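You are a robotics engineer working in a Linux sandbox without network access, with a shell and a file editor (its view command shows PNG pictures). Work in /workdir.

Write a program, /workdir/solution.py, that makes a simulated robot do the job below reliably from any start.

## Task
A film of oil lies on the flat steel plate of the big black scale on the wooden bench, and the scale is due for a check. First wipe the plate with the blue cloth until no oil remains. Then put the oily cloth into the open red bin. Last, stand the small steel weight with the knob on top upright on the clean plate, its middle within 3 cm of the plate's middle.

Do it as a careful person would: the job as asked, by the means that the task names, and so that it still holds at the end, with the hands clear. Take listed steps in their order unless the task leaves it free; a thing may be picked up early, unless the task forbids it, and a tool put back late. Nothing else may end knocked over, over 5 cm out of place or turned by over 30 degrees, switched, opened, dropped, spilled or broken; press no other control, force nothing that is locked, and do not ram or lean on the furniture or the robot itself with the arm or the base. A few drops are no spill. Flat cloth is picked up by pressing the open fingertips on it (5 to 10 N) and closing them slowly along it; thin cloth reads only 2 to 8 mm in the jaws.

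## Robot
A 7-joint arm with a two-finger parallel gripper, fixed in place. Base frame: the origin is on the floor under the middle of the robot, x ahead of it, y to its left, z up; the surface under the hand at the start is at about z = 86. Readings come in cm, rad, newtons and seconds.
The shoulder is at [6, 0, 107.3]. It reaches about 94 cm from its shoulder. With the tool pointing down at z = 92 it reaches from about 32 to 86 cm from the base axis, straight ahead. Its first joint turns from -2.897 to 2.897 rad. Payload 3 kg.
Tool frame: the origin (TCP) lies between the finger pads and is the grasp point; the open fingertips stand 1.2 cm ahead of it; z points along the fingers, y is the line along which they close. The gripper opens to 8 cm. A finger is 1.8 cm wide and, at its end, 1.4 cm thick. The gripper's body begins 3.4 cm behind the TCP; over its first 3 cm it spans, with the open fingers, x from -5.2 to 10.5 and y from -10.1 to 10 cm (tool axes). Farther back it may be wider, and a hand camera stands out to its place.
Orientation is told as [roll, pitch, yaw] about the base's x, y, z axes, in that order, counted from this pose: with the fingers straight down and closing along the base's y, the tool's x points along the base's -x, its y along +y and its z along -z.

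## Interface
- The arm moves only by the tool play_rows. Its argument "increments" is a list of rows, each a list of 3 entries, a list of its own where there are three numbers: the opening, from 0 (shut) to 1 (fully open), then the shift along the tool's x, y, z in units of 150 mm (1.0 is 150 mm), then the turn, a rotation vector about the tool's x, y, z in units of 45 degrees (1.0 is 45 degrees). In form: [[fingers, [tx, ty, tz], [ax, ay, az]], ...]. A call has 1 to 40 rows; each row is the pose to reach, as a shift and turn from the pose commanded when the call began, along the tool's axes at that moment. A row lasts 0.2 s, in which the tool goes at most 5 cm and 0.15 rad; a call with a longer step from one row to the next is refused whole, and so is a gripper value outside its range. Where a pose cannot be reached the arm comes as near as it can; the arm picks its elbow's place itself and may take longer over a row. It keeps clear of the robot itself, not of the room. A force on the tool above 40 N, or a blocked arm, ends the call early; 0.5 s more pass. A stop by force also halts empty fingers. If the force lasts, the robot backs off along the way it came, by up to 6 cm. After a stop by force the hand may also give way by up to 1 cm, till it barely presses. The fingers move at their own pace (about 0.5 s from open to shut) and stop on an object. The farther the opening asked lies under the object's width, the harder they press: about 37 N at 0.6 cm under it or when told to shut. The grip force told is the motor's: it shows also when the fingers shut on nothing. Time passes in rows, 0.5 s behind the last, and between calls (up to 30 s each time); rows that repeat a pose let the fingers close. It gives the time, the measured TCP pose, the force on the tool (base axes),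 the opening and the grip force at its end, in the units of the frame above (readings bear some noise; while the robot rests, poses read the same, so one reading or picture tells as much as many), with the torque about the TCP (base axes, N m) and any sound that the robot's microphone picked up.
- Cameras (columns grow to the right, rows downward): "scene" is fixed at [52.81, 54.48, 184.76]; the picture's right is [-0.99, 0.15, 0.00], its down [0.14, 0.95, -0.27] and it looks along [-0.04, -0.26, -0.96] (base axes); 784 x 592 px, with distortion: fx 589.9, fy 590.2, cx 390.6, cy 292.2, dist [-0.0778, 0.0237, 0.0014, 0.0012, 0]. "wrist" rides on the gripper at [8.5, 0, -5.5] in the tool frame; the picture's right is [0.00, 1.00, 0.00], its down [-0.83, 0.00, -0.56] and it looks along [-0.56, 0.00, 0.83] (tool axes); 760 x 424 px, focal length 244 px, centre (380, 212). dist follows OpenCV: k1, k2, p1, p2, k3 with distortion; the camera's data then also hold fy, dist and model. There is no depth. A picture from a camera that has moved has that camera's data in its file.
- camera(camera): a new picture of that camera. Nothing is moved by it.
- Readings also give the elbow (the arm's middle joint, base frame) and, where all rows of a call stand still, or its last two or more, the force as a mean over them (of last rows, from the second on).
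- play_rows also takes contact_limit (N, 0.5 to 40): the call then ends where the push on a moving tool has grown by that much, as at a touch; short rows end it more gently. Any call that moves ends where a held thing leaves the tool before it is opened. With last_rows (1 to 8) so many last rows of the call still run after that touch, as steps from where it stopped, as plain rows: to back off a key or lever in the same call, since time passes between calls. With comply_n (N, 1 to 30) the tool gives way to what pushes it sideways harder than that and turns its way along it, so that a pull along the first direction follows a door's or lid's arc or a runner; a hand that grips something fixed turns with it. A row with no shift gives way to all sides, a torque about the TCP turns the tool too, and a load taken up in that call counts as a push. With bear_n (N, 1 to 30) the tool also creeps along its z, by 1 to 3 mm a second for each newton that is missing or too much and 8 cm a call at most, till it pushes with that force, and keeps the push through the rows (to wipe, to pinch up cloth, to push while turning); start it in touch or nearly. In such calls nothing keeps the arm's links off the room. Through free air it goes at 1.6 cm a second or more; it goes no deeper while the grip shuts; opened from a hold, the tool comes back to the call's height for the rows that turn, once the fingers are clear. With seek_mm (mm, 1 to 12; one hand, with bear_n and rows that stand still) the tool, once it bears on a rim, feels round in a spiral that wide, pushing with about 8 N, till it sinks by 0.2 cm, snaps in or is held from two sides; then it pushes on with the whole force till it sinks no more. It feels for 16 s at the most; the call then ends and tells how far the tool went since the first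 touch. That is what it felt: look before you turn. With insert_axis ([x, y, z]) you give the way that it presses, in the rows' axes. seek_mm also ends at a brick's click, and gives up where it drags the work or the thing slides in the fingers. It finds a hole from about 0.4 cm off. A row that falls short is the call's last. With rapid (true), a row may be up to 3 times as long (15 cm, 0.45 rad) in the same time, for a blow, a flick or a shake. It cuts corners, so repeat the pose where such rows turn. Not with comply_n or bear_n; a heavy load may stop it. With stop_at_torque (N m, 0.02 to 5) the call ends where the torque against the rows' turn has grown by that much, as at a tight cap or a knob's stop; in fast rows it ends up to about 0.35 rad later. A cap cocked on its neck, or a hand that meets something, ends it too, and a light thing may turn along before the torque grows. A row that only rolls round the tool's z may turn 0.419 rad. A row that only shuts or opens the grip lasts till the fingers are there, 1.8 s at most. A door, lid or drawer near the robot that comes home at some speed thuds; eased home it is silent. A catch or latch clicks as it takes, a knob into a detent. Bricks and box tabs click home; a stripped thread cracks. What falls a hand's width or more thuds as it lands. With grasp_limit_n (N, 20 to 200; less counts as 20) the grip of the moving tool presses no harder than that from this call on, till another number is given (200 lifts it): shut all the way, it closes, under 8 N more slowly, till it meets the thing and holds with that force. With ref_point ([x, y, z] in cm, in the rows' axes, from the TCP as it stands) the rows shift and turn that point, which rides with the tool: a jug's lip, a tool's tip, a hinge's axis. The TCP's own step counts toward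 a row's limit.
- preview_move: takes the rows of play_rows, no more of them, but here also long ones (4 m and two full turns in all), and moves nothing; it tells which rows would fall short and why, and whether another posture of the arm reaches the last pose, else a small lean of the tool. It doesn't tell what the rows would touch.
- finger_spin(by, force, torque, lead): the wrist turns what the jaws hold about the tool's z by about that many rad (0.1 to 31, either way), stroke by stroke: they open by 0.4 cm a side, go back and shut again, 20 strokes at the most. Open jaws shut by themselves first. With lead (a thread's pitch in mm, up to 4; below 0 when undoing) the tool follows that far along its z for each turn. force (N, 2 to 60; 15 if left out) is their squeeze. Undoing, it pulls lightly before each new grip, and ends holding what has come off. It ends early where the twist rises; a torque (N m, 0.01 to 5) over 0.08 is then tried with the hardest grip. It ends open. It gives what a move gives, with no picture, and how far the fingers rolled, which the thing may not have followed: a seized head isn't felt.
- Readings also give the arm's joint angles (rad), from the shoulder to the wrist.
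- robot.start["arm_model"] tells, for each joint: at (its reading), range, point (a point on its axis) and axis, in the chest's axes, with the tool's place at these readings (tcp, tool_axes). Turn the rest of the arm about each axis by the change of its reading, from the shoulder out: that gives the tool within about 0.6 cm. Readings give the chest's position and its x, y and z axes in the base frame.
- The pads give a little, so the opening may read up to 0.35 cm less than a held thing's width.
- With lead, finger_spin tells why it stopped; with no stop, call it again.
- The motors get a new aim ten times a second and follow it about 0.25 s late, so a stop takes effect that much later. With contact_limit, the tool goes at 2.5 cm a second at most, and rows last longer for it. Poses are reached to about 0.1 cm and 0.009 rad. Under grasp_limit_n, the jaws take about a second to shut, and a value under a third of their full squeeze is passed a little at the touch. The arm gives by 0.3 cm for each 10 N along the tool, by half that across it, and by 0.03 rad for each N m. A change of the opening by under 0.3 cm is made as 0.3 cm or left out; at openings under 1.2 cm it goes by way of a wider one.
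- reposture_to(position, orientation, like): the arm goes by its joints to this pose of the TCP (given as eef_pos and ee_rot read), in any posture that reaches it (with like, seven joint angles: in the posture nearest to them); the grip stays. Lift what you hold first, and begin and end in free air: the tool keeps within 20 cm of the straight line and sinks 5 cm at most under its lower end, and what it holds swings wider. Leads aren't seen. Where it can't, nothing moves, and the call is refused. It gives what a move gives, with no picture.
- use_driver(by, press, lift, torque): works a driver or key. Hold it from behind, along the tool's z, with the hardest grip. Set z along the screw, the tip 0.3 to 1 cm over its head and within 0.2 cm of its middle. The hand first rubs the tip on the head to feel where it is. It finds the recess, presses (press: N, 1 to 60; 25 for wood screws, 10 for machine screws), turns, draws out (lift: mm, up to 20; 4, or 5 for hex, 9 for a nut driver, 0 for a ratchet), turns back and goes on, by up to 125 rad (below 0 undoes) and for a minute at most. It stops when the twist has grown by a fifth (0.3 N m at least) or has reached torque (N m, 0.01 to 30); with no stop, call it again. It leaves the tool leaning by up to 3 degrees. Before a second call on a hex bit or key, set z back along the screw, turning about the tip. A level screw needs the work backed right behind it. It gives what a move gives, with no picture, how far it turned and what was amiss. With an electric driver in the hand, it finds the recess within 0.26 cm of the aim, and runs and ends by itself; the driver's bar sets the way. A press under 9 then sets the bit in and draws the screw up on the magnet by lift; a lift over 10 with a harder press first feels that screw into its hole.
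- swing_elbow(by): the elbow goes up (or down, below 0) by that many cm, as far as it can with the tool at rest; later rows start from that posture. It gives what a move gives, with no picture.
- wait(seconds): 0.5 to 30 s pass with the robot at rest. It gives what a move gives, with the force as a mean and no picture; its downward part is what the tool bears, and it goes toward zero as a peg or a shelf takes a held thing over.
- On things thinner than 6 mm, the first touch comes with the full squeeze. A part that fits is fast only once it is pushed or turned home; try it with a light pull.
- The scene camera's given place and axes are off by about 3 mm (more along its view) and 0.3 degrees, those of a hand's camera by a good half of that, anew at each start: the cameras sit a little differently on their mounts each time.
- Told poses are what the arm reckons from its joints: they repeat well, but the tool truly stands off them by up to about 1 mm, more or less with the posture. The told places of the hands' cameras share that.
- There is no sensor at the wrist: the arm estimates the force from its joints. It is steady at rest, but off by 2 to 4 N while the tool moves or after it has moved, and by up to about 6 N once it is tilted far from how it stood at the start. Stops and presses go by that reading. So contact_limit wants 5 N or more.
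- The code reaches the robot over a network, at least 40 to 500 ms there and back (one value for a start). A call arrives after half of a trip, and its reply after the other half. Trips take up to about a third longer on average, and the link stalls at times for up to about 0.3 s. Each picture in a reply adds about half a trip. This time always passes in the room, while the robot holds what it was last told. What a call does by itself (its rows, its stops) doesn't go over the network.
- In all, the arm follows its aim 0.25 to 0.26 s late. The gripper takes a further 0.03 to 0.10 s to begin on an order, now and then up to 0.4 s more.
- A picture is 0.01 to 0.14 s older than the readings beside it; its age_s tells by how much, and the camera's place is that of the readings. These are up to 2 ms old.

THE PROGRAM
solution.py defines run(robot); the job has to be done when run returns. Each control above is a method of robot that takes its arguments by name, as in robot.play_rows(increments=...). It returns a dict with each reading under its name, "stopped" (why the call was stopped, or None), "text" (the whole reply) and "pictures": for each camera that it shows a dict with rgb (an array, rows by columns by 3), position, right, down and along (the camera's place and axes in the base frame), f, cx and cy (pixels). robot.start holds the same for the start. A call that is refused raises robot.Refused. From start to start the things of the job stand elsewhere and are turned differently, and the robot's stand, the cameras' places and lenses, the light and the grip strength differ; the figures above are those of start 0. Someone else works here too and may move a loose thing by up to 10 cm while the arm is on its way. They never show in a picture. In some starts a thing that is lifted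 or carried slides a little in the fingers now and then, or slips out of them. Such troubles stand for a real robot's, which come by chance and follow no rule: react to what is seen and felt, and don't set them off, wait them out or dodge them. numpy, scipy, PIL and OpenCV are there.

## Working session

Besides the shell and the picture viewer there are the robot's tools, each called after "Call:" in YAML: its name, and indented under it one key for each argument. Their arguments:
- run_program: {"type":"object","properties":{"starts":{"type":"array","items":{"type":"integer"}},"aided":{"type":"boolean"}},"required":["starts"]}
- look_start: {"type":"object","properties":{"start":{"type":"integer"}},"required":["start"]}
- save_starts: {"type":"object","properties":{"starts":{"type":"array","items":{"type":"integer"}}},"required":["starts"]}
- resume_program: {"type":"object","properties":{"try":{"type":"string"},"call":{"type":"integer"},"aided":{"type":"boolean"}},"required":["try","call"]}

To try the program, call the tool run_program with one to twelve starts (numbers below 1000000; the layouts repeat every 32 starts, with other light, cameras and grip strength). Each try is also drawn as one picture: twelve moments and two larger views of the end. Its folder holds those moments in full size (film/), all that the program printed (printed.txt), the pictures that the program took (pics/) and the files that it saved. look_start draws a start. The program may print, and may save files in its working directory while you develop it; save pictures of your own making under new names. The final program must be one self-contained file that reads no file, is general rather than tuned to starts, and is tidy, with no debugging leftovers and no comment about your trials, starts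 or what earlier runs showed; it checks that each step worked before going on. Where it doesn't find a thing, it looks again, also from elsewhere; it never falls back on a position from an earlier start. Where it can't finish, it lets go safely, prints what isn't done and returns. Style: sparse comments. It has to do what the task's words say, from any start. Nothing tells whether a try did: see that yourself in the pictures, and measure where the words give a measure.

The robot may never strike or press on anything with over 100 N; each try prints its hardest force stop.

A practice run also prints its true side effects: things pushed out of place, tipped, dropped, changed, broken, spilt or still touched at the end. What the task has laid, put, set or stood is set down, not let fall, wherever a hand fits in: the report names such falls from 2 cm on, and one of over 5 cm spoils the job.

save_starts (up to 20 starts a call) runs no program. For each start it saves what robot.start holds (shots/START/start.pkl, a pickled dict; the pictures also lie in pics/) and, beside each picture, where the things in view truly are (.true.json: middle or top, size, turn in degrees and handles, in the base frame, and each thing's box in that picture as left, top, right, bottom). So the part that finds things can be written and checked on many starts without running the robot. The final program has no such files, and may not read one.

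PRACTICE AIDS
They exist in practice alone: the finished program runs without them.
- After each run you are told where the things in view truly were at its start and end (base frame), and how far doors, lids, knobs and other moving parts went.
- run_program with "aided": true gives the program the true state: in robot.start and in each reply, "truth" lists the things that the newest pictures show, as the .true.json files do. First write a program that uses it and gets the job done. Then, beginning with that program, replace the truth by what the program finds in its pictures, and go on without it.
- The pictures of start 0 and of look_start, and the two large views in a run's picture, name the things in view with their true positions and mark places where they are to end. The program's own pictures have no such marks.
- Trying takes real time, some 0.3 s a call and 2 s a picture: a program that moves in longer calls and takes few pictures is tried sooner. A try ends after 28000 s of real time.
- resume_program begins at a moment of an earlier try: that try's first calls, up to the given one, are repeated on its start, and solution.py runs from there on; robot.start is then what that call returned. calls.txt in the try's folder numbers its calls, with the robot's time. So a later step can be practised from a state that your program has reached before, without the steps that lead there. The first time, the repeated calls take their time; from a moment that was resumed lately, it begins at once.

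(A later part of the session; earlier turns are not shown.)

```bash
cd /workdir; ls; cat dev/build.sh; wc -l src/*; cat src/10_head.py src/20_see.py
```

```text
dev
out
pics
runs
shots
solution.py
src
start0
#!/bin/bash
cd /workdir; cat src/[0-9]*.py > dev/sol.py
  107 src/10_head.py
  197 src/20_see.py
  166 src/30_weight.py
   16 src/35_oil.py
  150 src/40_arm.py
  172 src/50_room.py
  161 src/60_plan.py
  407 src/70_job.py
   48 src/99_dbg.py
 1424 total
"""Wipe the oil off the scale, put the cloth into the bin, stand the weight on the plate.

Lengths are in cm, angles in rad, and places in the base frame.
"""
from collections import namedtuple
from itertools import product

import cv2
import numpy as np
from scipy import ndimage, optimize, spatial
from scipy.spatial.transform import Rotation

BENCH = 86.0
PLATE_Z = BENCH + 5.2
PLATE_HALF = 11.5
PANEL_DEPTH = 8.5
PANEL_Z = BENCH + 3.4
WIPE_REACH = 8.5
BIN_HALF = np.array([8.0, 6.0])
BIN_Z = BENCH + 5.5
CLOTH_AREA = 400.0
CARRY_Z = BENCH + 21.0
PINCH_REACH = 87.0
HANDLE_DEPTH = 1.6
CLUTTER_Z = BENCH + 4.0
RADIUS, SHOULDER, TOP = 1.38, 3.45, 5.4
# The weight's outline as (height over its foot, radius).
PROFILE = np.array([(0, RADIUS), (SHOULDER, RADIUS), (3.8, 0.5), (4.42, 0.5), (4.8, 0.9), (TOP, 0.68)])
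WEIGHT_MAYBE, WEIGHT_SURE = 0.22, 0.36
UP = np.array([0.0, 0.0, 1.0])

Rect = namedtuple("Rect", "xy yaw")
Cloth = namedtuple("Cloth", "xy places depth crumpled")
Wall = namedtuple("Wall", "xy normal")
Weight = namedtuple("Weight", "foot axis score")


class Failed(Exception):
    """A step could not be done."""


class Hindered(Exception):
    """An attempt went wrong, and another one may follow."""


def heading(angle):
    return np.array([np.cos(angle), np.sin(angle)])


def bearing(vector):
    return float(np.arctan2(vector[1], vector[0]))


def unit(vectors):
    return vectors / (np.linalg.norm(vectors, axis=-1, keepdims=True) + 1e-9)


def turned(angle):
    return np.array([heading(angle), heading(angle + np.pi / 2)]).T


def wrapped(angle, period=2 * np.pi):
    return (angle + period / 2) % period - period / 2


def at_height(xy, z):
    xy = np.asarray(xy, float)[..., :2]
    return np.concatenate([xy, np.full(xy.shape[:-1] + (1,), float(z))], -1)


def grid(centre, half, step, yaw=0.0):
    """Square grid of places; the first index runs along the turned x axis."""
    ticks = np.arange(-round(half / step), round(half / step) + 1) * step
    return np.stack(np.meshgrid(ticks, ticks, indexing="ij"), -1) @ turned(yaw).T + centre[:2]


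def box_corners(x, y, z):
    return np.array(list(product(x, y, z)), float)


def best_of(scored):
    return max(scored, key=lambda entry: entry[0])[1] if scored else None


def middle_of(weight):
    return weight.foot + TOP / 2 * weight.axis


def disc(radius):
    return cv2.getStructuringElement(cv2.MORPH_ELLIPSE, (2 * radius + 1,) * 2)


def morph(mask, operation, radius):
    return cv2.morphologyEx(mask.astype(np.uint8), operation, disc(radius)) > 0


def blur(image, sigma):
    return cv2.GaussianBlur(np.asarray(image, np.float32), (0, 0), sigma)


def blur_within(image, mask, sigma):
    return blur(image * mask, sigma) / (blur(mask, sigma) + 1e-6)


def ramp(value, low, high):
    return np.clip((value - low) / (high - low), 0, 1)


# ---------------------------------------------------------------- seeing

class Shot:
    """A picture as log colour ratios, with its camera; what lies behind the given solids is not valid."""

    def __init__(self, picture, solids):
        self.camera = picture
        self.position = np.asarray(picture["position"], float)
        self.axes = np.array([picture[k] for k in ("right", "down", "along")], float)
        red, green, blue = np.moveaxis(np.log(blur(picture["rgb"], 0.7) + 4), -1, 0)
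        self.warm = red - blue
        self.green = green - (red + blue) / 2
        self.light = (red + green + blue) / 3
        self.valid = ~morph(self.silhouette(*solids), cv2.MORPH_DILATE, 5)
        woody = self.valid & (abs(self.warm - 0.62) < 0.33) & (abs(self.green - 0.09) < 0.08)
        self.wood_warm = float(np.median(self.warm[woody])) if woody.sum() > 500 else 0.6
        self.wood = (self.valid & (abs(self.warm - self.wood_warm - 0.1) < 0.38)
                     & (abs(self.green - 0.08) < 0.13))
        self.red = self.valid & (self.warm > 0.85) & (self.green < -0.35)
        self.blue = self.valid & (self.warm < self.wood_warm - 1.17) & (abs(self.green - 0.05) < 0.12)

    def pixels(self, points):
        camera = self.camera
        local = (np.asarray(points, float) - self.position) @ self.axes.T
        depth = np.maximum(local[..., 2], 1e-3)
        x, y = np.clip(local[..., 0] / depth, -9, 9), np.clip(local[..., 1] / depth, -9, 9)
        if camera.get("dist") is not None:
            k1, k2, p1, p2, k3 = camera["dist"]
            r = np.minimum(x * x + y * y, 1.5)
            gain = 1 + k1 * r + k2 * r ** 2 + k3 * r ** 3
            x, y = (x * gain + 2 * p1 * x * y + p2 * (r + 2 * x * x),
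                    y * gain + 2 * p2 * x * y + p1 * (r + 2 * y * y))
        return np.stack([camera["f"] * x + camera["cx"],
                         camera.get("fy", camera["f"]) * y + camera["cy"]], -1).astype(np.float32)

    def sample(self, points, *images):
        """The images' values at these places; zero outside the picture."""
        where = self.pixels(points)
        shape, count = where.shape[:-1], where.size // 2
        where = np.resize(where, (-(-count // 1024), 1024, 2))
        values = [cv2.remap(np.asarray(image, np.float32), where, None, cv2.INTER_LINEAR)
                  .ravel()[:count].reshape(shape) for image in images]
        return values[0] if len(values) == 1 else values

    def silhouette(self, *solids):
        canvas = np.zeros(self.warm.shape, np.uint8)
        for points in solids:
            hull = cv2.convexHull(np.round(self.pixels(points) * 16).astype(np.int32))
            cv2.fillConvexPoly(canvas, hull, 1, shift=4)
        return canvas > 0

    def behind(self, points, z):
        """Where the lines of sight through these points come down to a height."""
        rays = points - self.position
        return points + rays * (z - points[..., 2:]) / np.minimum(rays[..., 2:], -1e-3)


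def plate_scores(shot, centre, half, step, yaw):
    """For each place, how much it looks like the middle of a plain grey square turned by yaw."""
    places = grid(centre, half + PLATE_HALF + 2, step, yaw)
    warm, green, light, valid = shot.sample(
        at_height(places, PLATE_Z), shot.warm, shot.green, shot.light, shot.valid)
    valid = morph(valid > 0.99, cv2.MORPH_ERODE, 1)
    slopes = [np.hypot(np.gradient(warm, step, axis=k), np.gradient(light, step, axis=k)) * valid
              for k in (0, 1)]
    steel = (1 - ramp(abs(warm - shot.wood_warm + 0.53), 0.28, 0.42)) * (abs(green) < 0.08)
    plain = np.where(valid, steel * (1 - ramp(np.maximum(*slopes), 0.12, 0.3)), 0.6)
    reach = round(PLATE_HALF / step)
    span = 2 * round((PLATE_HALF - 1.2) / step) + 1
    inside = ndimage.uniform_filter(plain, span, mode="constant")
    sides = []
    for k in (0, 1):
        line = ndimage.uniform_filter1d(np.tanh(slopes[k] / 0.25), span, 1 - k, mode="constant")
        sides += [np.roll(line, reach, k), np.roll(line, -reach, k)]
    score = inside ** 3 * np.mean(np.sqrt(np.maximum(sides, 0)), 0) ** 2
    keep = (slice(reach + 2, -reach - 2),) * 2
    return score[keep], places[keep]


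def find_plate(shot, near, within):
    """The plate's middle, with the yaw pointing away from the scale's panel."""
    def best(centre, half, step, yaws):
        found = []
        for yaw in yaws:
            score, places = plate_scores(shot, centre, half, step, yaw)
            found.append((score.max(), yaw, places.reshape(-1, 2)[score.argmax()]))
        return max(found, key=lambda entry: entry[0])

    _, yaw, xy = best(near, within, 0.5, np.radians(np.arange(0, 90, 3)))
    score, yaw, xy = best(xy, 1.5, 0.25, yaw + np.radians(np.arange(-3, 4)))
    band = box_corners(-PLATE_HALF - np.arange(2, 7), np.arange(-10, 11), [0])[:, :2]
    yaws = yaw + np.arange(4) * np.pi / 2
    wood, coloured, valid = np.mean([shot.sample(at_height(band @ turned(a).T + xy, BENCH + 3),
                                                 shot.wood, shot.red | shot.blue, shot.valid) for a in yaws], -1).T
    if score < 0.3 or wood.sum() < 0.25 * valid.sum():
        return None
    # The panel is black, and more likely to face the robot than not.
    panel = valid - 2 * (wood + coloured) + 0.5 * np.cos(yaws - bearing(xy))
    return Rect(xy, wrapped(yaws[panel.argmax()]))


def patches(mask, least):
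    labels, count = ndimage.label(mask)
    sizes = np.bincount(labels.ravel(), minlength=count + 1)
    return [labels == k for k in range(1, count + 1) if sizes[k] >= least]


def find_bin(shot, near, within):
    """Fit the bin's outline to the red parts of the picture; the hand and the cloth count for nothing."""
    step = 0.5
    places = grid(near, within + 12, step)
    red = shot.sample(at_height(places, BIN_Z - 2), shot.red) > 0.5
    neutral = ~shot.valid | ndimage.binary_fill_holes(shot.red | morph(shot.blue, cv2.MORPH_DILATE, 3))
    vote = np.where(shot.red, 1.0, np.where(neutral, 0.0, -1.0)).astype(np.float32)

    def corners(pose):
        return rect_corners(Rect(pose[:2], pose[2] / 8), BIN_HALF, BIN_Z)

    def misfit(pose):
        return -vote[shot.silhouette(corners(pose))].sum()

    found = []
    for patch in patches(morph(red, cv2.MORPH_OPEN, 1), 50 / step ** 2):
        starts = [np.r_[places[patch].mean(0), 8 * yaw] for yaw in np.arange(8) * np.pi / 8]
        for start in sorted(starts, key=misfit)[:3]:
            pose = optimize.minimize(misfit, start, method="Nelder-Mead", options=dict(
                initial_simplex=np.vstack([start, start + 1.5 * np.eye(3)]), xatol=0.05, fatol=2)).x
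            inside = shot.silhouette(corners(pose))
            around = morph(inside, cv2.MORPH_DILATE, 6) & ~inside
            hits, misses = (vote[inside] > 0).sum(), (vote[inside] < 0).sum()
            whole = cv2.contourArea(cv2.convexHull(shot.pixels(corners(pose))))
            if hits > 4 * misses and hits > 0.3 * whole and shot.red[around].mean() < 0.2:
                found.append(((hits - misses) / whole, Rect(pose[:2], pose[2] / 8)))
    return best_of(found)


def find_cloth(shot, near, within, room):
    """The blue patch of about the cloth's size that lies among the things on the bench."""
    step = 0.4
    places = grid(near, within + 16, step)
    blue, valid, wood, green, warm = shot.sample(
        np.dstack([places, room.ground(places)]), shot.blue, shot.valid, shot.wood, shot.green, shot.warm)
    blue = morph(morph(morph(blue > 0.5, cv2.MORPH_OPEN, 1), cv2.MORPH_CLOSE, 2), cv2.MORPH_OPEN, 2)
    bare = (wood > 0.5) | (warm > -0.2) | (room.fixture_distance(places) < 1.5)
    found = []
    for patch in patches(blue, 35 / step ** 2):
        area, xy = patch.sum() * step ** 2, places[patch].mean(0)
        ring = morph(patch, cv2.MORPH_DILATE, 6) & ~morph(patch, cv2.MORPH_DILATE, 2)
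        seen = ring & (valid > 0.99)
        if (area < 1.3 * CLOTH_AREA and np.median(green[patch]) > -0.035 and room.may_hold_cloth(xy)
                and seen.sum() > 0.5 * ring.sum() and bare[seen].mean() > 0.7):
            found.append((bare[seen].mean() * area * (0.3 + wood[seen].mean()), Cloth(
                xy, places[patch], step * ndimage.distance_transform_edt(patch)[patch], area < 0.6 * CLOTH_AREA)))
    return best_of(found)


def cloth_at_bin(shot, bin_):
    """The areas of blue that show inside the bin's rim, and outside it."""
    step = 0.25
    places = grid(bin_.xy, 20, step)
    beyond = rect_distance(places, bin_, BIN_HALF)
    blue = morph(shot.sample(at_height(places, BIN_Z), shot.blue) > 0.5, cv2.MORPH_OPEN, 2)
    cloth = np.zeros_like(blue)
    for patch in patches(blue, 4 / step ** 2):
        cloth |= patch & (beyond[patch].min() < -0.5)
    return (cloth & (beyond < 0)).sum() * step ** 2, (cloth & (beyond > 0.6)).sum() * step ** 2


def find_wall(shot, near, within, plate):
    """The line along which the tall drawer cabinet stands on the bench, behind the scale."""
    step = 0.25
    places = grid(near, within, step)
    away = places - shot.position[:2]
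    away /= np.linalg.norm(away, axis=-1, keepdims=True) + 1e-6
    frame = shot.valid & (shot.warm < shot.wood_warm - 0.95) & (abs(shot.green + 0.06) < 0.085)
    foot = shot.sample(at_height(places, BENCH), frame) > 0.5
    for back in (1.0, 2.5):
        foot &= shot.sample(at_height(places - back * away, BENCH), shot.wood) > 0.5
    points = places[foot & ((places - plate.xy) @ heading(plate.yaw) > 2 * PLATE_HALF)]
    best = (0, None, None)
    for angle in plate.yaw + np.radians(np.arange(-30, 30, 0.5)) if len(points) else ():
        across = points @ heading(angle)
        cells = np.floor((across - across.min()) / 0.5).astype(int)
        middle = across.min() + 0.5 * (np.convolve(np.bincount(cells), [1, 1]).argmax())
        on_line = abs(across - middle) < 0.6
        length = len(np.unique(np.round(points[on_line] @ heading(angle + np.pi / 2))))
        if length + 1e-3 * on_line.sum() > best[0]:
            best = (length + 1e-3 * on_line.sum(), angle, on_line)
    if best[0] < 22:
        return None
    line = points[best[2]]
    xy = line.mean(0)
    normal = np.linalg.svd(line - xy, full_matrices=False)[2][1]
    normal *= -np.sign(normal @ heading(plate.yaw))
    return Wall(xy + 0.4 * normal, normal)
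```

```bash
cd /workdir; cat src/30_weight.py src/35_oil.py src/40_arm.py
```

```text
# The weight's model has its axes along the weight, aside, and toward the camera.

def circle(height, radius, count):
    angles = np.arange(count + 1) * 2 * np.pi / count
    return np.c_[np.full(count + 1, height), radius * np.cos(angles), radius * np.sin(angles)]


def weight_strokes():
    side = np.c_[np.vstack([np.linspace(*PROFILE[:2], 6), PROFILE[2:]]), np.zeros(10)]
    lines = [side, side * [1, -1, 1]] + [circle(*PROFILE[k], count) for k, count in ((0, 16), (1, 16), (4, 10), (5, 6))]
    return np.vstack([np.stack([line[:-1], line[1:]], 1) for line in lines])


def weight_skin():
    """Patches of the surface: places, and normals whose length is the area."""
    bands = [((0, 0), PROFILE[0]), (PROFILE[0], (1.7, RADIUS)), ((1.7, RADIUS), PROFILE[1]),
             PROFILE[1:3], PROFILE[3:5], PROFILE[4:6], (PROFILE[5], (TOP, 0))]
    places, normals = [], []
    for low, high in np.array(bands):
        height, radius = (low + high) / 2
        places.append(circle(height, radius, 8)[:-1])
        normals.append(radius * circle(low[1] - high[1], high[0] - low[0], 8)[:-1])
    return np.vstack(places), np.vstack(normals)


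def in_sight(points):
    """Which points the weight does not hide itself, for views from below its foot to over its top."""
    views = np.c_[-np.cos(SLANTS), 0 * SLANTS, np.sin(SLANTS)]
    rays = points[None, :, None] + views[:, None, None] * np.arange(0.2, 6, 0.1)[:, None]
    radius = np.interp(rays[..., 0], *PROFILE.T, left=0, right=0)
    return ~(np.hypot(rays[..., 1], rays[..., 2]) < radius - 0.1).any(-1)


SLANTS = np.linspace(0, np.pi, 37)
STROKES = weight_strokes()
SKIN, NORMALS = weight_skin()
STROKES_SEEN, SKIN_SEEN = in_sight(STROKES.mean(1)), in_sight(SKIN)


def mean_by(values, weights):
    return (values * weights).sum(1) / (weights.sum(1) + 1e-6)


class WeightView:
    """Scores poses of the weight by the edges and colours of one picture."""

    def __init__(self, shot, near, room):
        self.shot, self.room = shot, room
        sigma = max(0.3, 0.08 * shot.camera["f"] / np.linalg.norm(shot.position - at_height(near, BENCH + 3)))
        tensor = 0
        for image, gain in ((shot.light, 1.0), (shot.warm, 1.5)):
            down, right = np.gradient(blur(image, sigma) * gain * np.hypot(sigma, 1.1))
            tensor = tensor + np.array([right ** 2 - down ** 2, 2 * right * down, right ** 2 + down ** 2])
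        # Edge directions as doubled angles, so that clutter cancels out.
        self.edges = tensor[:2] / (tensor[2] + 0.04 ** 2) * shot.valid
        self.busy = blur(np.hypot(*self.edges), 8 * sigma + 2)
        tint = shot.warm - shot.wood_warm
        self.steel = (abs(tint + 0.45) < 0.8) & (abs(shot.green - 0.04) < 0.14) | ~shot.valid
        self.grey = ramp(-tint, 0.1, 0.35) * self.steel * shot.valid
        self.foreign = ~(shot.wood | shot.blue) & shot.valid

    def parts(self, feet, axes):
        shot, room = self.shot, self.room
        view = unit(shot.position - feet - TOP / 2 * axes)
        aside = unit(np.cross(axes, view))
        frames = np.stack([axes, aside, np.cross(aside, axes)], 1)
        cosine = np.clip(np.sum(axes * view, -1, keepdims=True), -1, 1)
        sine = np.sqrt(1 - cosine ** 2)
        slant = np.round(np.arccos(-cosine[:, 0]) / SLANTS[1]).astype(int)
        on_plate = feet[:, 2:] > PLATE_Z - 1

        strokes = np.subtract(*(shot.pixels(feet[:, None] + STROKES[:, k] @ frames) for k in (0, 1)))
        length = np.linalg.norm(strokes, axis=-1) * STROKES_SEEN[slant]
        right, down = np.moveaxis(unit(strokes), -1, 0)
        middles = STROKES.mean(1)
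        first, second = shot.sample(feet[:, None] + middles @ frames, *self.edges)
        support = (down ** 2 - right ** 2) * first - 2 * right * down * second
        upper = (middles[:, 0] - TOP / 2) * sine - middles[:, 2] * cosine > 0
        halves = [mean_by(support, length * half) for half in (upper, ~upper, middles[:, 1] > 0, middles[:, 1] < 0)]
        outline = mean_by(support, length)
        weakest = np.min(halves, 0)

        # Polished steel looks grey where it mirrors the room above, elsewhere like the bench.
        normals = NORMALS @ frames
        area = np.sum(normals * view[:, None], -1).clip(0) * SKIN_SEEN[slant]
        skyward = 2 * area * normals[..., 2] / np.sum(NORMALS ** 2, -1) - view[:, 2:] > 0
        steel, grey = shot.sample(feet[:, None] + SKIN @ frames, self.steel, self.grey)

        around = np.clip(1.15 * circle(0, 1, 16)[:-1, 1:], -1, 1)
        low, high = -RADIUS * abs(cosine), np.maximum(TOP * sine + 0.7 * abs(cosine), SHOULDER * sine + RADIUS * abs(cosine))
        along = (low + high - TOP * sine) / 2 + ((high - low) / 2 + 0.8) * around[:, 1]
        ring = ((feet + TOP / 2 * axes)[:, None] + (RADIUS + 0.8) * around[:, :1] * aside[:, None]
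                + along[..., None] * np.cross(view, aside)[:, None])
        on_bench, on_top = shot.behind(ring, BENCH), shot.behind(ring, PLATE_Z)
        bare = np.where(on_plate, rect_distance(on_top, room.plate, PLATE_HALF) < -0.8,
                        (room.wall_distance(on_bench) > 0) & (room.fixture_distance(on_bench) > 0)
                        & (room.fixture_distance(on_top) > 0))
        foreign, busy = shot.sample(ring, self.foreign, np.hypot(*self.edges))
        crowded = (np.where(on_plate, 0.6 * busy, foreign) * bare).mean(1)
        return outline, weakest, mean_by(steel, area), mean_by(grey, area * skyward), crowded, bare.mean(1)

    def score(self, feet, axes):
        outline, weakest, steel, grey, crowded, bare = self.parts(feet, axes)
        return ((outline + weakest) / 2 * steel * ramp(grey, -0.2, 0.8) * (1 - ramp(crowded, 0.08, 0.8))
                * ramp(bare, -0.4, 0.55))


def weight_poses(places, floors, angles):
    """Feet and axes of weights whose body is over these places; an angle of nan means upright."""
    lying = np.isfinite(angles)[:, None]
    axes = np.where(lying, at_height(heading(np.nan_to_num(angles)).T, 0), UP)
    return np.c_[places, floors] + lying * (RADIUS * UP - SHOULDER / 2 * axes), axes


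def weight_hull(weight, margin):
    aside = unit(np.cross(weight.axis, UP if weight.axis[2] < 0.5 else [1, 0, 0]))
    rings = [circle(height, radius + margin, 12)
             for height, radius in ((-margin, RADIUS), PROFILE[1], (TOP + margin, PROFILE[4, 1]))]
    return weight.foot + np.vstack(rings) @ [weight.axis, aside, np.cross(weight.axis, aside)]


def best_weights(views, room, places, angles):
    floors = room.ground(places)
    scores = np.array([np.mean([view.score(*weight_poses(places, floors, np.full(len(places), angle)))
                                for view in views], 0) for angle in angles])
    return scores.max(0), angles[scores.argmax(0)]


def refined_weight(views, room, place, angle, reach=0.45):
    for half, step, turn in ((reach, 0.15, 0.12), (0.15, 0.05, 0.04)):
        places = grid(place, half, step).reshape(-1, 2)
        scores, angles = best_weights(views, room, places, np.unique(angle + turn * np.arange(-2, 3)))
        place, angle = places[scores.argmax()], angles[scores.argmax()]
    feet, axes = weight_poses(place[None], room.ground(place[None]), np.array([angle]))
    return Weight(feet[0], axes[0], float(scores.max()))


def track_weight(shots, weight, room):
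    """The same pose of the weight, fitted anew."""
    place = (weight.foot + SHOULDER / 2 * weight.axis)[:2]
    angle = np.nan if weight.axis[2] > 0.5 else bearing(weight.axis)
    return refined_weight([WeightView(shot, place, room) for shot in shots], room, place, angle, 0.9)


def find_weights(shot, near, within, room, count=1):
    """The likeliest poses of the weight, upright or lying, the best first."""
    view = WeightView(shot, near, room)
    places = grid(near, within, 0.3).reshape(-1, 2)
    places = places[room.may_hold_weight(places)]
    floors = room.ground(places)
    busy, grey, foreign = shot.sample(np.c_[places, floors + 2], view.busy, blur(view.grey, 9), blur(view.foreign, 25))
    places = places[(busy > 0.12) & (grey > 0.03) & ((floors > BENCH) | (foreign < 0.75))]
    found = []
    for angles in (np.array([np.nan]), np.arange(18) * np.pi / 9) if len(places) else ():
        scores, angles = best_weights([view], room, places, angles)
        for _ in range(count + 2):
            k = scores.argmax()
            found.append(refined_weight([view], room, places[k], angles[k]))
            scores[np.linalg.norm(places - places[k], axis=1) < 1.0] = -1
    distinct = []
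    for weight in sorted(found, key=lambda entry: -entry.score):
        if all(np.linalg.norm(middle_of(weight) - middle_of(other)) > 5 for other in distinct):
            distinct.append(weight)
    return distinct[:count]


def find_oil(shots, plate):
    """Places on the plate that are yellower than the steel around them in every picture that shows them."""
    places = grid(plate.xy, PLATE_HALF - 1.0, 0.125, plate.yaw)
    rounded = rect_distance(places, plate, PLATE_HALF - 2.5) < 1.6
    oily, shown = rounded.copy(), np.zeros_like(rounded)
    for shot in shots:
        yellow, seen = shot.sample(at_height(places, PLATE_Z), shot.warm / 2 + shot.green,
                                   shot.valid & (shot.warm > shot.wood_warm - 0.9))
        seen = morph(seen > 0.99, cv2.MORPH_ERODE, 6) & rounded
        for _ in range(2):
            yellow = yellow - blur_within(yellow, seen, 8)
        oily &= morph(seen & (blur_within(yellow, seen, 1.6) > 0.028), cv2.MORPH_DILATE, 3) | ~seen
        shown |= seen
    return places[oily & shown] if shown.mean() > 0.85 else None

# ---------------------------------------------------------------- moving

# A pose is (x, y, z, yaw, lean x, lean y); the lean is the way the fingers point, times its angle.
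FINGERS_DOWN = np.diag([-1.0, 1.0, -1.0])
CAMERA = np.array([8.5, 0.0, -5.5])


def pose_of(position, yaw, lean=(0.0, 0.0)):
    return np.r_[position, yaw, lean]


def pitched(position, yaw, pitch):
    """The tool turned about its closing line; a positive pitch lowers the camera."""
    return pose_of(position, yaw, pitch * heading(yaw))


def rotation_of(pose):
    pose = np.asarray(pose, float)
    zero = np.zeros_like(pose[..., 0])
    lean = Rotation.from_rotvec(np.stack([pose[..., 5], -pose[..., 4], zero], -1))
    yaw = Rotation.from_rotvec(np.stack([zero, zero, pose[..., 3]], -1))
    return (lean * yaw).as_matrix() @ FINGERS_DOWN


def shifted(pose, by):
    return pose + np.r_[by, 0, 0, 0]


def raised(pose, z):
    return np.r_[pose[:2], z, pose[3:]]


def drawn_back(pose, by):
    return shifted(pose, -by * rotation_of(pose)[:, 2])


class Arm:
    def __init__(self, robot):
        self.robot = robot
        self.state = robot.start
        self.opening = float(np.clip(self.gap / 8, 0, 1))
        model = robot.start["arm_model"]
        shoulder, elbow, wrist = (np.array(model["point"][k]) for k in (1, 3, 5))
        self.shoulder = shoulder + robot.start["chest position"]
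        self.upper_arm = np.linalg.norm(elbow - shoulder)
        self.length = self.upper_arm + np.linalg.norm(wrist - elbow)
        offset = np.array(model["tool_axes"]) @ (wrist - model["tcp"])
        self.wrist_back, self.wrist_aside = -offset[2], np.hypot(*offset[:2])
        self.roll_range = model["range"][6]

    @property
    def position(self):
        return np.array(self.state["eef_pos"], float)

    @property
    def rotation(self):
        return Rotation.from_euler("xyz", self.state["ee_rot"]).as_matrix() @ FINGERS_DOWN

    @property
    def gap(self):
        return self.state["finger_gap"]

    @property
    def pose(self):
        fingers = self.rotation[:, 2]
        lean = np.arccos(np.clip(-fingers[2], -1, 1)) * heading(bearing(fingers))
        upright = rotation_of(pose_of([0, 0, 0], 0, lean)) @ FINGERS_DOWN
        yaw = bearing(-(upright.T @ self.rotation)[:, 0])
        rough = self.facing(self.position) - self.state["joint angles"][6]
        return pose_of(self.position, rough + wrapped(yaw - rough), lean)

    def facing(self, place):
        return bearing(place[:2] - self.shoulder[:2])

    def within_roll(self, yaw, place):
        """The same yaw, counted so that it lies nearest to the middle of the last joint's range."""
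        middle = self.facing(place) - np.mean(self.roll_range)
        return middle + wrapped(yaw - middle)

    def rows(self, poses, step, turn):
        position, rotation, last = self.position, self.rotation, self.pose
        rows = []
        for pose in poses:
            change = pose - last
            count = max(1, int(np.ceil(max(np.linalg.norm(change[:3]) / step,
                                           (abs(change[3]) + np.linalg.norm(change[4:])) / turn))))
            for between in np.linspace(last, pose, count + 1)[1:]:
                shift = rotation.T @ (between[:3] - position) / 15
                spin = Rotation.from_matrix(rotation.T @ rotation_of(between)).as_rotvec() / (np.pi / 4)
                rows.append((between, [self.opening, shift.tolist(), spin.tolist()]))
            last = pose
        return rows

    def play(self, rows, **options):
        self.state = self.robot.play_rows(increments=rows, **options)
        trace(self, options)
        return self.state["stopped"]

    def follow(self, poses, step=3.0, turn=0.13, **options):
        """Go through the poses in turn; returns why the arm stopped early, if it did."""
        for k, _ in enumerate(poses):
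            rows = self.rows(poses[:k + 1], step, turn)
            if len(rows) > 39:
                part = poses[:k] or [rows[37][0]]
                return (self.follow(part, step, turn, **options)
                        or self.follow(poses[k:], step, turn, **options))
        return self.play([row for _, row in rows + rows[-1:]], **options)

    def reaches(self, poses):
        rows = [row for _, row in self.rows(poses, 12, 0.5)]
        try:
            text = self.robot.preview_move(increments=rows)["text"]
        except self.robot.Refused:
            return False
        return "every row is in reach" in text

    def swing_to(self, pose):
        """Go there by the joints, into a posture with the elbow upright."""
        facing = self.facing(pose)
        self.state = self.robot.reposture_to(
            position=pose[:3].tolist(), like=[facing, -0.4, 0.0, 2.3, 0.0, 1.3, facing - pose[3]],
            orientation=Rotation.from_matrix(rotation_of(pose) @ FINGERS_DOWN).as_euler("xyz").tolist())
        trace(self, "swing")

    def set_fingers(self, *gaps, **options):
        self.opening = gaps[-1] / 8
        return self.play([[gap / 8, [0, 0, 0], [0, 0, 0]] for gap in gaps], **options)

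    def solids(self, camera):
        """Convex parts of the robot that stand in this camera's view."""
        hand = [box_corners((-2, 2), (-11, 11), (-3.4, -7 if camera == "wrist" else -12))]
        for side in (-1, 1):
            tip = box_corners((-1, 1), side * (self.gap / 2 + np.array([0, 1.5])), (1.3, -0.8))
            root = box_corners((-1.3, 1.3), side * (self.gap / 2 + np.array([0, 2.9])), (-2.3, -3.6))
            hand.append(np.vstack([tip, root]))
        hand = [part @ self.rotation.T + self.position for part in hand]
        if camera == "wrist":
            return hand
        along, elbow = self.rotation[:, 2], np.array(self.state["elbow"])
        wrist = self.position - self.wrist_back * along
        bulge = 0.2 * elbow + 0.8 * wrist + 7 * unit(np.cross(elbow - self.shoulder, wrist - elbow))
        links = [(self.shoulder - 30 * UP, self.shoulder), (self.shoulder, elbow), (elbow, bulge, wrist),
                 (wrist, self.position - 14 * along)]
        ball = 7 * unit(box_corners(*[(-1, 0, 1)] * 3))
        return hand + [np.vstack([ball + joint for joint in link]) for link in links]

    def look(self, camera="wrist"):
        return Shot(self.robot.camera(camera=camera)["pictures"][camera], self.solids(camera))
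```

```bash
cd /workdir; cat src/50_room.py src/60_plan.py
```

```text
# ---------------------------------------------------------------- keeping clear

UNSAFE = 100.0


def finger_points(gap):
    parts = []
    for side in (-1, 1):
        parts += [box_corners((-0.9, 0.9), side * (gap / 2 + np.array([0, 1.4])), (1.2, -0.6)),
                  box_corners((-1.2, 1.2), side * (gap / 2 + np.array([1.0, 2.6])), (-2.3,))]
    return np.vstack(parts)


def body_points():
    """The gripper's body, the box on its one side, the camera on the other, and the last link."""
    across = np.linspace(-10.2, 10.2, 15)
    camera = [(x, y, z) for x, z in ((9.6, -4.9), (11.1, -6.8), (7.9, -6.2), (6.5, -7.5), (4.5, -8.3))
              for y in (-1.8, 1.8)]
    link = [np.r_[4.6 * heading(a), z] for a in np.arange(8) * np.pi / 4 for z in (-11, -20, -29)]
    return np.vstack([box_corners((-1.9, 1.9), across, (-3.4,)),
                      box_corners((-3.0, 3.0), across[::2], (-7.5, -12.0)),
                      box_corners((-5.3, -4.0, -3.0), (-1.8, 0, 1.8), (-4.4, -8.2)),
                      box_corners((-3.7, 3.7), (-9.0,), (-11.0, -15.0)), camera, link])


def rect_distance(points, rect, half, offset=0.0):
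    """Signed distance in plan from a rectangle, whose middle lies offset along the yaw."""
    beyond = abs((points[..., :2] - rect.xy) @ turned(rect.yaw) - [offset, 0]) - half
    return np.linalg.norm(np.maximum(beyond, 0), axis=-1) + np.minimum(beyond.max(-1), 0)


def rect_corners(rect, half, top):
    corners = box_corners((-1, 1), (-1, 1), (BENCH, top))
    corners[:, :2] = (corners[:, :2] * half) @ turned(rect.yaw).T + rect.xy
    return corners


def prism_distance(aside, above):
    return np.hypot(np.maximum(aside, 0), np.maximum(above, 0)) + np.minimum(np.maximum(aside, above), 0)


class Room:
    """What is known to stand on the bench, and how well poses of the hand keep off it."""

    def __init__(self, arm):
        self.arm = arm
        self.plate = self.bin = self.wall = self.weight = None
        self.clutter, self.failed = [], []
        self.body = body_points()

    def panel_distance(self, points):
        return rect_distance(points, self.plate, (PLATE_HALF + PANEL_DEPTH / 2, PLATE_HALF + 1),
                             0.5 - PANEL_DEPTH / 2)

    def ground(self, places):
        height = np.where(self.panel_distance(places) < 0, PANEL_Z, BENCH)
        return np.where(rect_distance(places, self.plate, PLATE_HALF) < 0, PLATE_Z, height)

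    def along_plate(self, places):
        return (places[..., :2] - self.plate.xy) @ heading(self.plate.yaw)

    def fixture_distance(self, places):
        """Distance in plan from the scale and the bin."""
        distance = self.panel_distance(places)
        return np.minimum(distance, rect_distance(places, self.bin, BIN_HALF)) if self.bin else distance

    def may_hold_cloth(self, xy):
        return np.linalg.norm(xy - self.arm.shoulder[:2]) < PINCH_REACH and self.wall_distance(xy) > 0

    def may_hold_weight(self, places):
        return ((self.fixture_distance(places) > 0.3) & (self.wall_distance(places) > 0.8 - HANDLE_DEPTH)
                & (self.along_plate(places) > -PLATE_HALF)
                | (rect_distance(places, self.plate, PLATE_HALF) < -0.5))

    def map_clutter(self, shots, thing):
        """Things may stand, or overhang, wherever no picture shows the bench or the thing to be picked up."""
        places = grid(thing.mean(0), 40, 0.5)
        known = (self.fixture_distance(places) < 1.5) | (self.wall_distance(places) < 0)
        fixtures = [rect_corners(self.plate, PLATE_HALF + 1, PLATE_Z)]
        if self.bin:
            fixtures.append(rect_corners(self.bin, BIN_HALF + 0.5, BIN_Z))
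        low, high = known.copy(), known.copy()
        for shot in shots:
            low |= shot.sample(at_height(places, BENCH), shot.wood | shot.silhouette(thing)) > 0.5
            raised_places = at_height(places, CLUTTER_Z - 1)
            high |= shot.sample(raised_places, shot.wood | shot.silhouette(thing, *fixtures)) > 0.5
            high |= self.wall_distance(shot.behind(raised_places, BENCH)) < -HANDLE_DEPTH
        low, high = (morph(free, cv2.MORPH_CLOSE, radius) for free, radius in ((low, 2), (high, 1)))
        # The wide ones at the back of the bench may be tall.
        tall = morph(~low, cv2.MORPH_ERODE, 8) & (self.along_plate(places) > PLATE_HALF + 10)
        self.clutter = [(places[0, 0], 0.5 * ndimage.distance_transform_edt(~mask), top)
                        for mask, top in ((~(low & high), CLUTTER_Z), (tall, BENCH + 45)) if mask.any()]

    def wall_distance(self, points):
        if self.wall is None:
            return np.full(points.shape[:-1], 99.0)
        return (points[..., :2] - self.wall.xy) @ self.wall.normal - HANDLE_DEPTH

    def thing_distance(self, points, with_weight):
        z = points[..., 2]
        gaps = [z - BENCH,
                prism_distance(rect_distance(points, self.plate, PLATE_HALF), z - PLATE_Z),
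                prism_distance(self.panel_distance(points), z - PANEL_Z - 0.4)]
        if self.bin:
            gaps.append(prism_distance(abs(rect_distance(points, self.bin, BIN_HALF) + 0.2) - 0.3, z - BIN_Z))
        if self.weight and with_weight:
            middle = middle_of(self.weight)
            gaps.append(prism_distance(np.linalg.norm(points[..., :2] - middle[:2], axis=-1) - 2.8 + self.weight.axis[2],
                                       z - middle[2] - 1.4 - 1.3 * self.weight.axis[2]))
        for corner, distance, top in self.clutter:
            cells = np.moveaxis((points[..., :2] - corner) / 0.5, -1, 0)
            aside = ndimage.map_coordinates(distance, cells, order=1, cval=9.0)
            gaps.append(prism_distance(aside, z - top) + 0.5)
        return np.min(gaps, 0)

    def rate(self, poses, gap, with_weight=False, support=None):
        """A cost for each pose that grows as it gets tight. The fingertips may touch the support."""
        arm, poses = self.arm, np.atleast_2d(poses)
        rotations = rotation_of(poses)
        fingers, body = (np.einsum("nij,pj->npi", rotations, points) + poses[:, None, :3]
                         for points in (finger_points(gap), self.body))
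        if support is not None:
            fingers[..., 2] = np.maximum(fingers[..., 2], np.reshape(support, (-1, 1)) + 2.0)

        along = rotations[:, :, 2]
        flange = poses[:, :3] - arm.wrist_back * along
        to_shoulder = arm.shoulder - flange
        back = to_shoulder - np.sum(to_shoulder * along, -1, keepdims=True) * along
        back /= np.linalg.norm(back, axis=-1, keepdims=True)
        wrist = flange + arm.wrist_aside * back
        span = np.linalg.norm(wrist - arm.shoulder, axis=-1)
        roll = np.arctan2(np.sum(np.cross(back, rotations[:, :, 0]) * along, -1),
                          np.sum(back * rotations[:, :, 0], -1))
        roll_spare = np.ptp(arm.roll_range) / 2 - abs(wrapped(roll - np.mean(arm.roll_range)))
        joint = wrist[:, None] + np.cross(along, back)[:, None] * np.array([-8, 0, 8])[:, None]

        tips = [(self.thing_distance(fingers, with_weight).min(1), 0.5),
                (self.wall_distance(fingers).min(1) + 0.3, 0.7)]
        rest = [(self.thing_distance(body, with_weight).min(1), 0.7),
                (self.thing_distance(joint, with_weight).min(1) - 6, 1.5),
                (self.wall_distance(body).min(1), 1.5),
                (self.wall_distance(joint).min(1) - 6, 1.5),
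                (arm.length - span, 0.7), (span - 26, 3.0), (10 * roll_spare - 1.5, 2.0)]
        cost = sum(np.exp(np.minimum(-spare / scale, 30)) for spare, scale in tips + rest)
        return cost + 0.02 * roll ** 2 + UNSAFE * (np.min([spare for spare, _ in rest], 0) < 0.2)

    def like_failed(self, poses):
        """A cost for grips that resemble one that has failed."""
        cost = np.zeros(len(poses))
        for change in (poses - pose for pose in self.failed):
            change[:, 3] = wrapped(change[:, 3], np.pi)
            cost += 6 * np.exp(-np.sum((change / [3, 3, 3, 0.45, 0.55, 0.55]) ** 2, 1))
        return cost

    def route(self, goal, gap, with_weight=True):
        """Poses that lead from here to the goal with the best clearance."""
        here = self.arm.pose
        routes = [[goal]]
        for rise, inward in product((0, 4, 10), (0, 0.4, 0.9)):
            ends = [raised(pose, max(here[2], goal[2]) + rise) for pose in (here, goal)]
            inner = [shifted(pose, inward * at_height(self.plate.xy - pose[:2], 0)) for pose in ends]
            routes.append([ends[0], *inner, ends[1], goal])

        def cost(poses):
            corners = np.array([here, *poses])
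            between = np.linspace(corners[:-1], corners[1:], 12).reshape(-1, 6)
            length = np.linalg.norm(np.diff(corners[:, :3], axis=0), axis=1).sum()
            return self.rate(between, gap, with_weight).max() + 0.008 * length

        corners = np.array([here, *min(routes, key=cost)])
        return list(corners[1:][np.linalg.norm(np.diff(corners, axis=0), axis=1) > 1e-3]) or [goal]


# ---------------------------------------------------------------- planning

Plan = namedtuple("Plan", "cost grip put gap width")
Pinch = namedtuple("Pinch", "cost pose gap press")


def grip_poses(arm, weight, wanted):
    """Ways to grip the weight: pose, cost, the weight's axis once the jaws have lined it up, its width."""
    for turn, pitch in product(np.radians(np.arange(-180, 180, 5)), np.radians(np.arange(-48, 46, 4))):
        lean = np.sign(pitch) * at_height(heading(turn), 0)
        if weight.axis[2] > 0.5:
            for height, back in product((2.6, 3.0, 3.4), (0, 0.35)):
                pose = pitched(weight.foot + height * UP - back * lean, arm.within_roll(turn, weight.foot), pitch)
                yield pose, 0.1 * pitch ** 2 + 0.15 * (height - 2.6) + 0.4 * back, weight.axis, 2 * RADIUS
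            continue
        yaw = arm.within_roll(bearing(weight.axis) + turn, weight.foot)
        lean = np.sign(pitch) * at_height(heading(yaw), 0)
        skew = wrapped(turn, np.pi / 2)
        across = abs(wrapped(turn, np.pi)) < np.pi / 4
        if wanted == "stand" and not (across and abs(skew) < 0.2 and lean @ weight.axis < 0 and abs(pitch) > 0.4):
            continue
        axis = at_height(heading(bearing(weight.axis) + skew), 0)
        lowest = 1.2 * np.cos(pitch) + 0.9 * abs(np.sin(pitch)) + 0.3 - RADIUS
        along = TOP / 2 if not across else 2.3 if wanted == "stand" else 1.8
        for higher, back in ((0, 0), (0.4, 0), (0, 0.7), (0, 1.4))[:4 if across and wanted == "lay" else 3]:
            place = weight.foot + along * weight.axis + (lowest + higher) * UP - back * lean
            yield (pitched(place, yaw, pitch), 0.5 * higher + 0.6 * back + (2.5 if across else 6.0) * skew ** 2
                   + 0.5 * (not across), axis, 2 * RADIUS if across else TOP)


def rated_grips(room, weight, wanted, count):
    poses, costs, axes, widths = (np.array(column) for column in zip(*grip_poses(room.arm, weight, wanted)))
    support = weight.foot[2] - RADIUS * (1 - weight.axis[2])
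    gaps, tightness = np.zeros(len(poses)), np.full(len(poses), np.inf)
    for width, gap, extra in ((2 * RADIUS, 5.6, 0), (2 * RADIUS, 4.2, 0.4), (TOP, 7.8, 0), (TOP, 6.8, 0.4)):
        chosen = np.flatnonzero(widths == width)
        if len(chosen):
            cost = room.rate(poses[chosen], gap, support=support) + extra
            gaps[chosen[cost < tightness[chosen]]] = gap
            tightness[chosen] = np.minimum(tightness[chosen], cost)
    costs += tightness + room.like_failed(poses)
    for k in np.argsort(costs)[:count]:
        rotation, place = rotation_of(poses[k]), poses[k][:3]
        foot = weight.foot
        if weight.axis[2] < 0.5:
            foot = place + np.r_[turned(bearing(axes[k]) - bearing(weight.axis)) @ (foot - place)[:2], foot[2] - place[2]]
        yield Plan(costs[k], poses[k], None, gaps[k], widths[k]), rotation.T @ (foot - place), rotation.T @ axes[k]


def put_poses(room, pitches):
    yaws = room.arm.within_roll(np.radians(np.arange(-180, 180, 15)), room.plate.xy)
    return np.array([pitched(np.zeros(3), yaw, pitch) for yaw, pitch in product(yaws, pitches)])


def standing_plans(room, weight, count=16):
    """Grips from which the weight can be stood on the plate; a few degrees of tilt right themselves."""
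    puts = put_poses(room, np.radians(np.arange(-56, 46, 4)))
    rotations = rotation_of(puts)
    for plan, foot, axis in rated_grips(room, weight, "stand", count):
        tilt = np.arccos(np.clip((rotations @ axis)[:, 2], -1, 1))
        fit = tilt < (0.02 if weight.axis[2] > 0.5 else 0.33)
        if fit.any():
            poses = puts[fit].copy()
            poses[:, :3] = at_height(room.plate.xy, PLATE_Z) + RADIUS * np.sin(tilt[fit, None]) * UP - rotations[fit] @ foot
            cost = (plan.cost + room.rate(poses, plan.gap, support=PLATE_Z) + 8 * tilt[fit] ** 2
                    + 0.03 * (poses[:, 3] - plan.grip[3]) ** 2)
            yield plan._replace(cost=cost.min(), put=poses[cost.argmin()])


def laying_plans(room, weight, count=10):
    """Grips for a weight that lies awkwardly, to lay it on the plate so that it can then be stood up."""
    ease = []
    for angle in np.arange(12) * np.pi / 6:
        axis = at_height(heading(angle), 0)
        laid = Weight(at_height(room.plate.xy, PLATE_Z + RADIUS) - TOP / 2 * axis, axis, 1)
        ease.append(min([plan.cost for plan in standing_plans(room, laid, 3)], default=UNSAFE))
    for plan, foot, axis in rated_grips(room, weight, "lay", count):
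        poses = put_poses(room, [plan.grip[4:] @ heading(plan.grip[3])])
        rotations = rotation_of(poses)
        axes = rotations @ axis
        poses[:, :3] = at_height(room.plate.xy, PLATE_Z + RADIUS) - rotations @ (foot + TOP / 2 * axis)
        later = np.interp(np.arctan2(axes[:, 1], axes[:, 0]), np.arange(12) * np.pi / 6, ease, period=2 * np.pi)
        cost = (plan.cost + room.rate(poses, plan.gap, support=PLATE_Z) + 0.5 * later + 0.8
                + 0.03 * (poses[:, 3] - plan.grip[3]) ** 2)
        yield plan._replace(cost=cost.min(), put=poses[cost.argmin()])


def view_poses(room, target, distance, turn=0.0):
    """Poses from which the hand's camera sees the target from as nearly above as the room allows."""
    arm, poses, costs = room.arm, [], []
    for yaw, pitch, slant in product(np.radians(np.arange(-90, 91, 15)), (0, 0.2, 0.4), (0.3, 0.45, 0.6, 0.8)):
        if 0.1 < slant - pitch < 0.7:
            pose = pitched(np.zeros(3), arm.facing(target) + yaw, pitch)
            camera = target + distance * np.r_[-np.sin(slant) * heading(pose[3]), np.cos(slant)]
            poses.append(shifted(pose, camera - rotation_of(pose) @ CAMERA))
            costs.append(0.5 * slant ** 2 + 0.2 * pitch + 0.2 * (yaw - turn) ** 2)
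    costs = costs + 3 * room.rate(poses, 8.0, with_weight=True)
    return [poses[k] for k in np.argsort(costs)[:10] if costs[k] < UNSAFE]


def pinches(room, cloth):
    """Ways to take the cloth near its middle, the best first.

    The fingertips press on it where it lies level; else they close round the heap, as low as they can go.
    """
    middle = np.linalg.norm(cloth.places - cloth.xy, axis=1).argmin()
    spots = cloth.places[np.r_[middle, np.flatnonzero(cloth.depth > 1.0)[::25]]]
    poses = np.array([pose_of(np.r_[xy, room.ground(xy) + 1.4], room.arm.facing(xy) + turn)
                      for xy, turn in product(spots, np.radians(np.arange(-90, 90, 15)))])
    floors, across = poses[:, 2] - 1.4, heading(poses[:, 3] + np.pi / 2).T
    off_middle = 0.3 * np.linalg.norm(poses[:, :2] - cloth.xy, axis=1)
    found = []

    def offer(poses, costs, gap, press):
        costs = costs + off_middle + 0.2 * (8 - gap) + room.like_failed(poses)
        if room.bin:
            sweep = poses[:, :2] + np.linspace(-gap / 2 - 1, gap / 2 + 1, 9)[:, None, None] * across
            grips_bin = (abs(rect_distance(sweep, room.bin, BIN_HALF)).min(0) < 1.8) & (poses[:, 2] < BIN_Z + 1.6)
            costs += UNSAFE * grips_bin
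        found.extend(Pinch(costs[k], poses[k], gap, press) for k in np.argsort(costs)[:4] if costs[k] < UNSAFE)

    for gap in (8.0, 5.0):
        tips = poses[:, None, :2] + (gap / 2 + 0.7) * np.stack([-across, across], 1)
        level = (room.ground(tips) == floors[:, None]).all(1) & (abs(floors - PANEL_Z) > 0.1)
        off_cloth = spatial.cKDTree(cloth.places).query(tips)[0].sum(1)
        offer(poses, room.rate(poses, gap, True, floors) + off_cloth + UNSAFE * ~level, gap, True)
        for z in np.arange(BENCH + 2, PLATE_Z + 3, 0.7) if cloth.crumpled else ():
            heaps = poses.copy()
            heaps[:, 2] = z
            closing = np.max([room.rate(heaps, width, True) for width in (gap, gap / 2, 0)], 0)
            offer(heaps, closing + 1.5 + 0.6 * abs(z - floors), gap, False)
    return sorted(found, key=lambda entry: entry.cost)[:10]


def wiping_paths(plate, oil):
    """Blot each oily spot, then spiral inward both ways, so that no drops are pushed over the edge."""
    left = np.zeros((1, 2)) if oil is None or not len(oil) else (oil - plate.xy) @ turned(plate.yaw)
    while len(left):
        spot = np.linalg.norm(left - left[0], axis=1) < 9
        yield [np.clip(left[spot].mean(0), -WIPE_REACH, WIPE_REACH)] * 11
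        left = left[~spot]
    for way in (1, -1):
        yield [min(WIPE_REACH, 0.6 * k) * np.sqrt(2) * heading(np.pi * (1.25 - way * k / 2)) for k in range(18, -1, -1)]


def drop_poses(room):
    """Poses deep in the bin, with the hanging cloth's width along it.

    Far from the scale the hand leans, which keeps the forearm away from what stands beyond the bench.
    """
    away = room.bin.xy - room.plate.xy
    lean = np.arcsin(np.clip((np.linalg.norm(away) - 24) / 35, 0, 0.5)) * unit(away)
    poses, costs = [], []
    for side, skew, z in product((0, np.pi), (0, -0.2, 0.2), np.arange(BENCH + 3.5, BENCH + 10, 0.5)):
        yaw = room.arm.within_roll(room.bin.yaw + side + skew, room.bin.xy)
        poses.append(pose_of(at_height(room.bin.xy - 1.5 * lean, z), yaw, lean))
        costs.append(0.25 * (z - BENCH) + 5 * skew ** 2 + 0.3 * (yaw - room.arm.facing(room.bin.xy)) ** 2)
    costs = costs + room.rate(poses, 2.8)
    return [poses[k] for k in np.argsort(costs)[:10] if costs[k] < UNSAFE]
```

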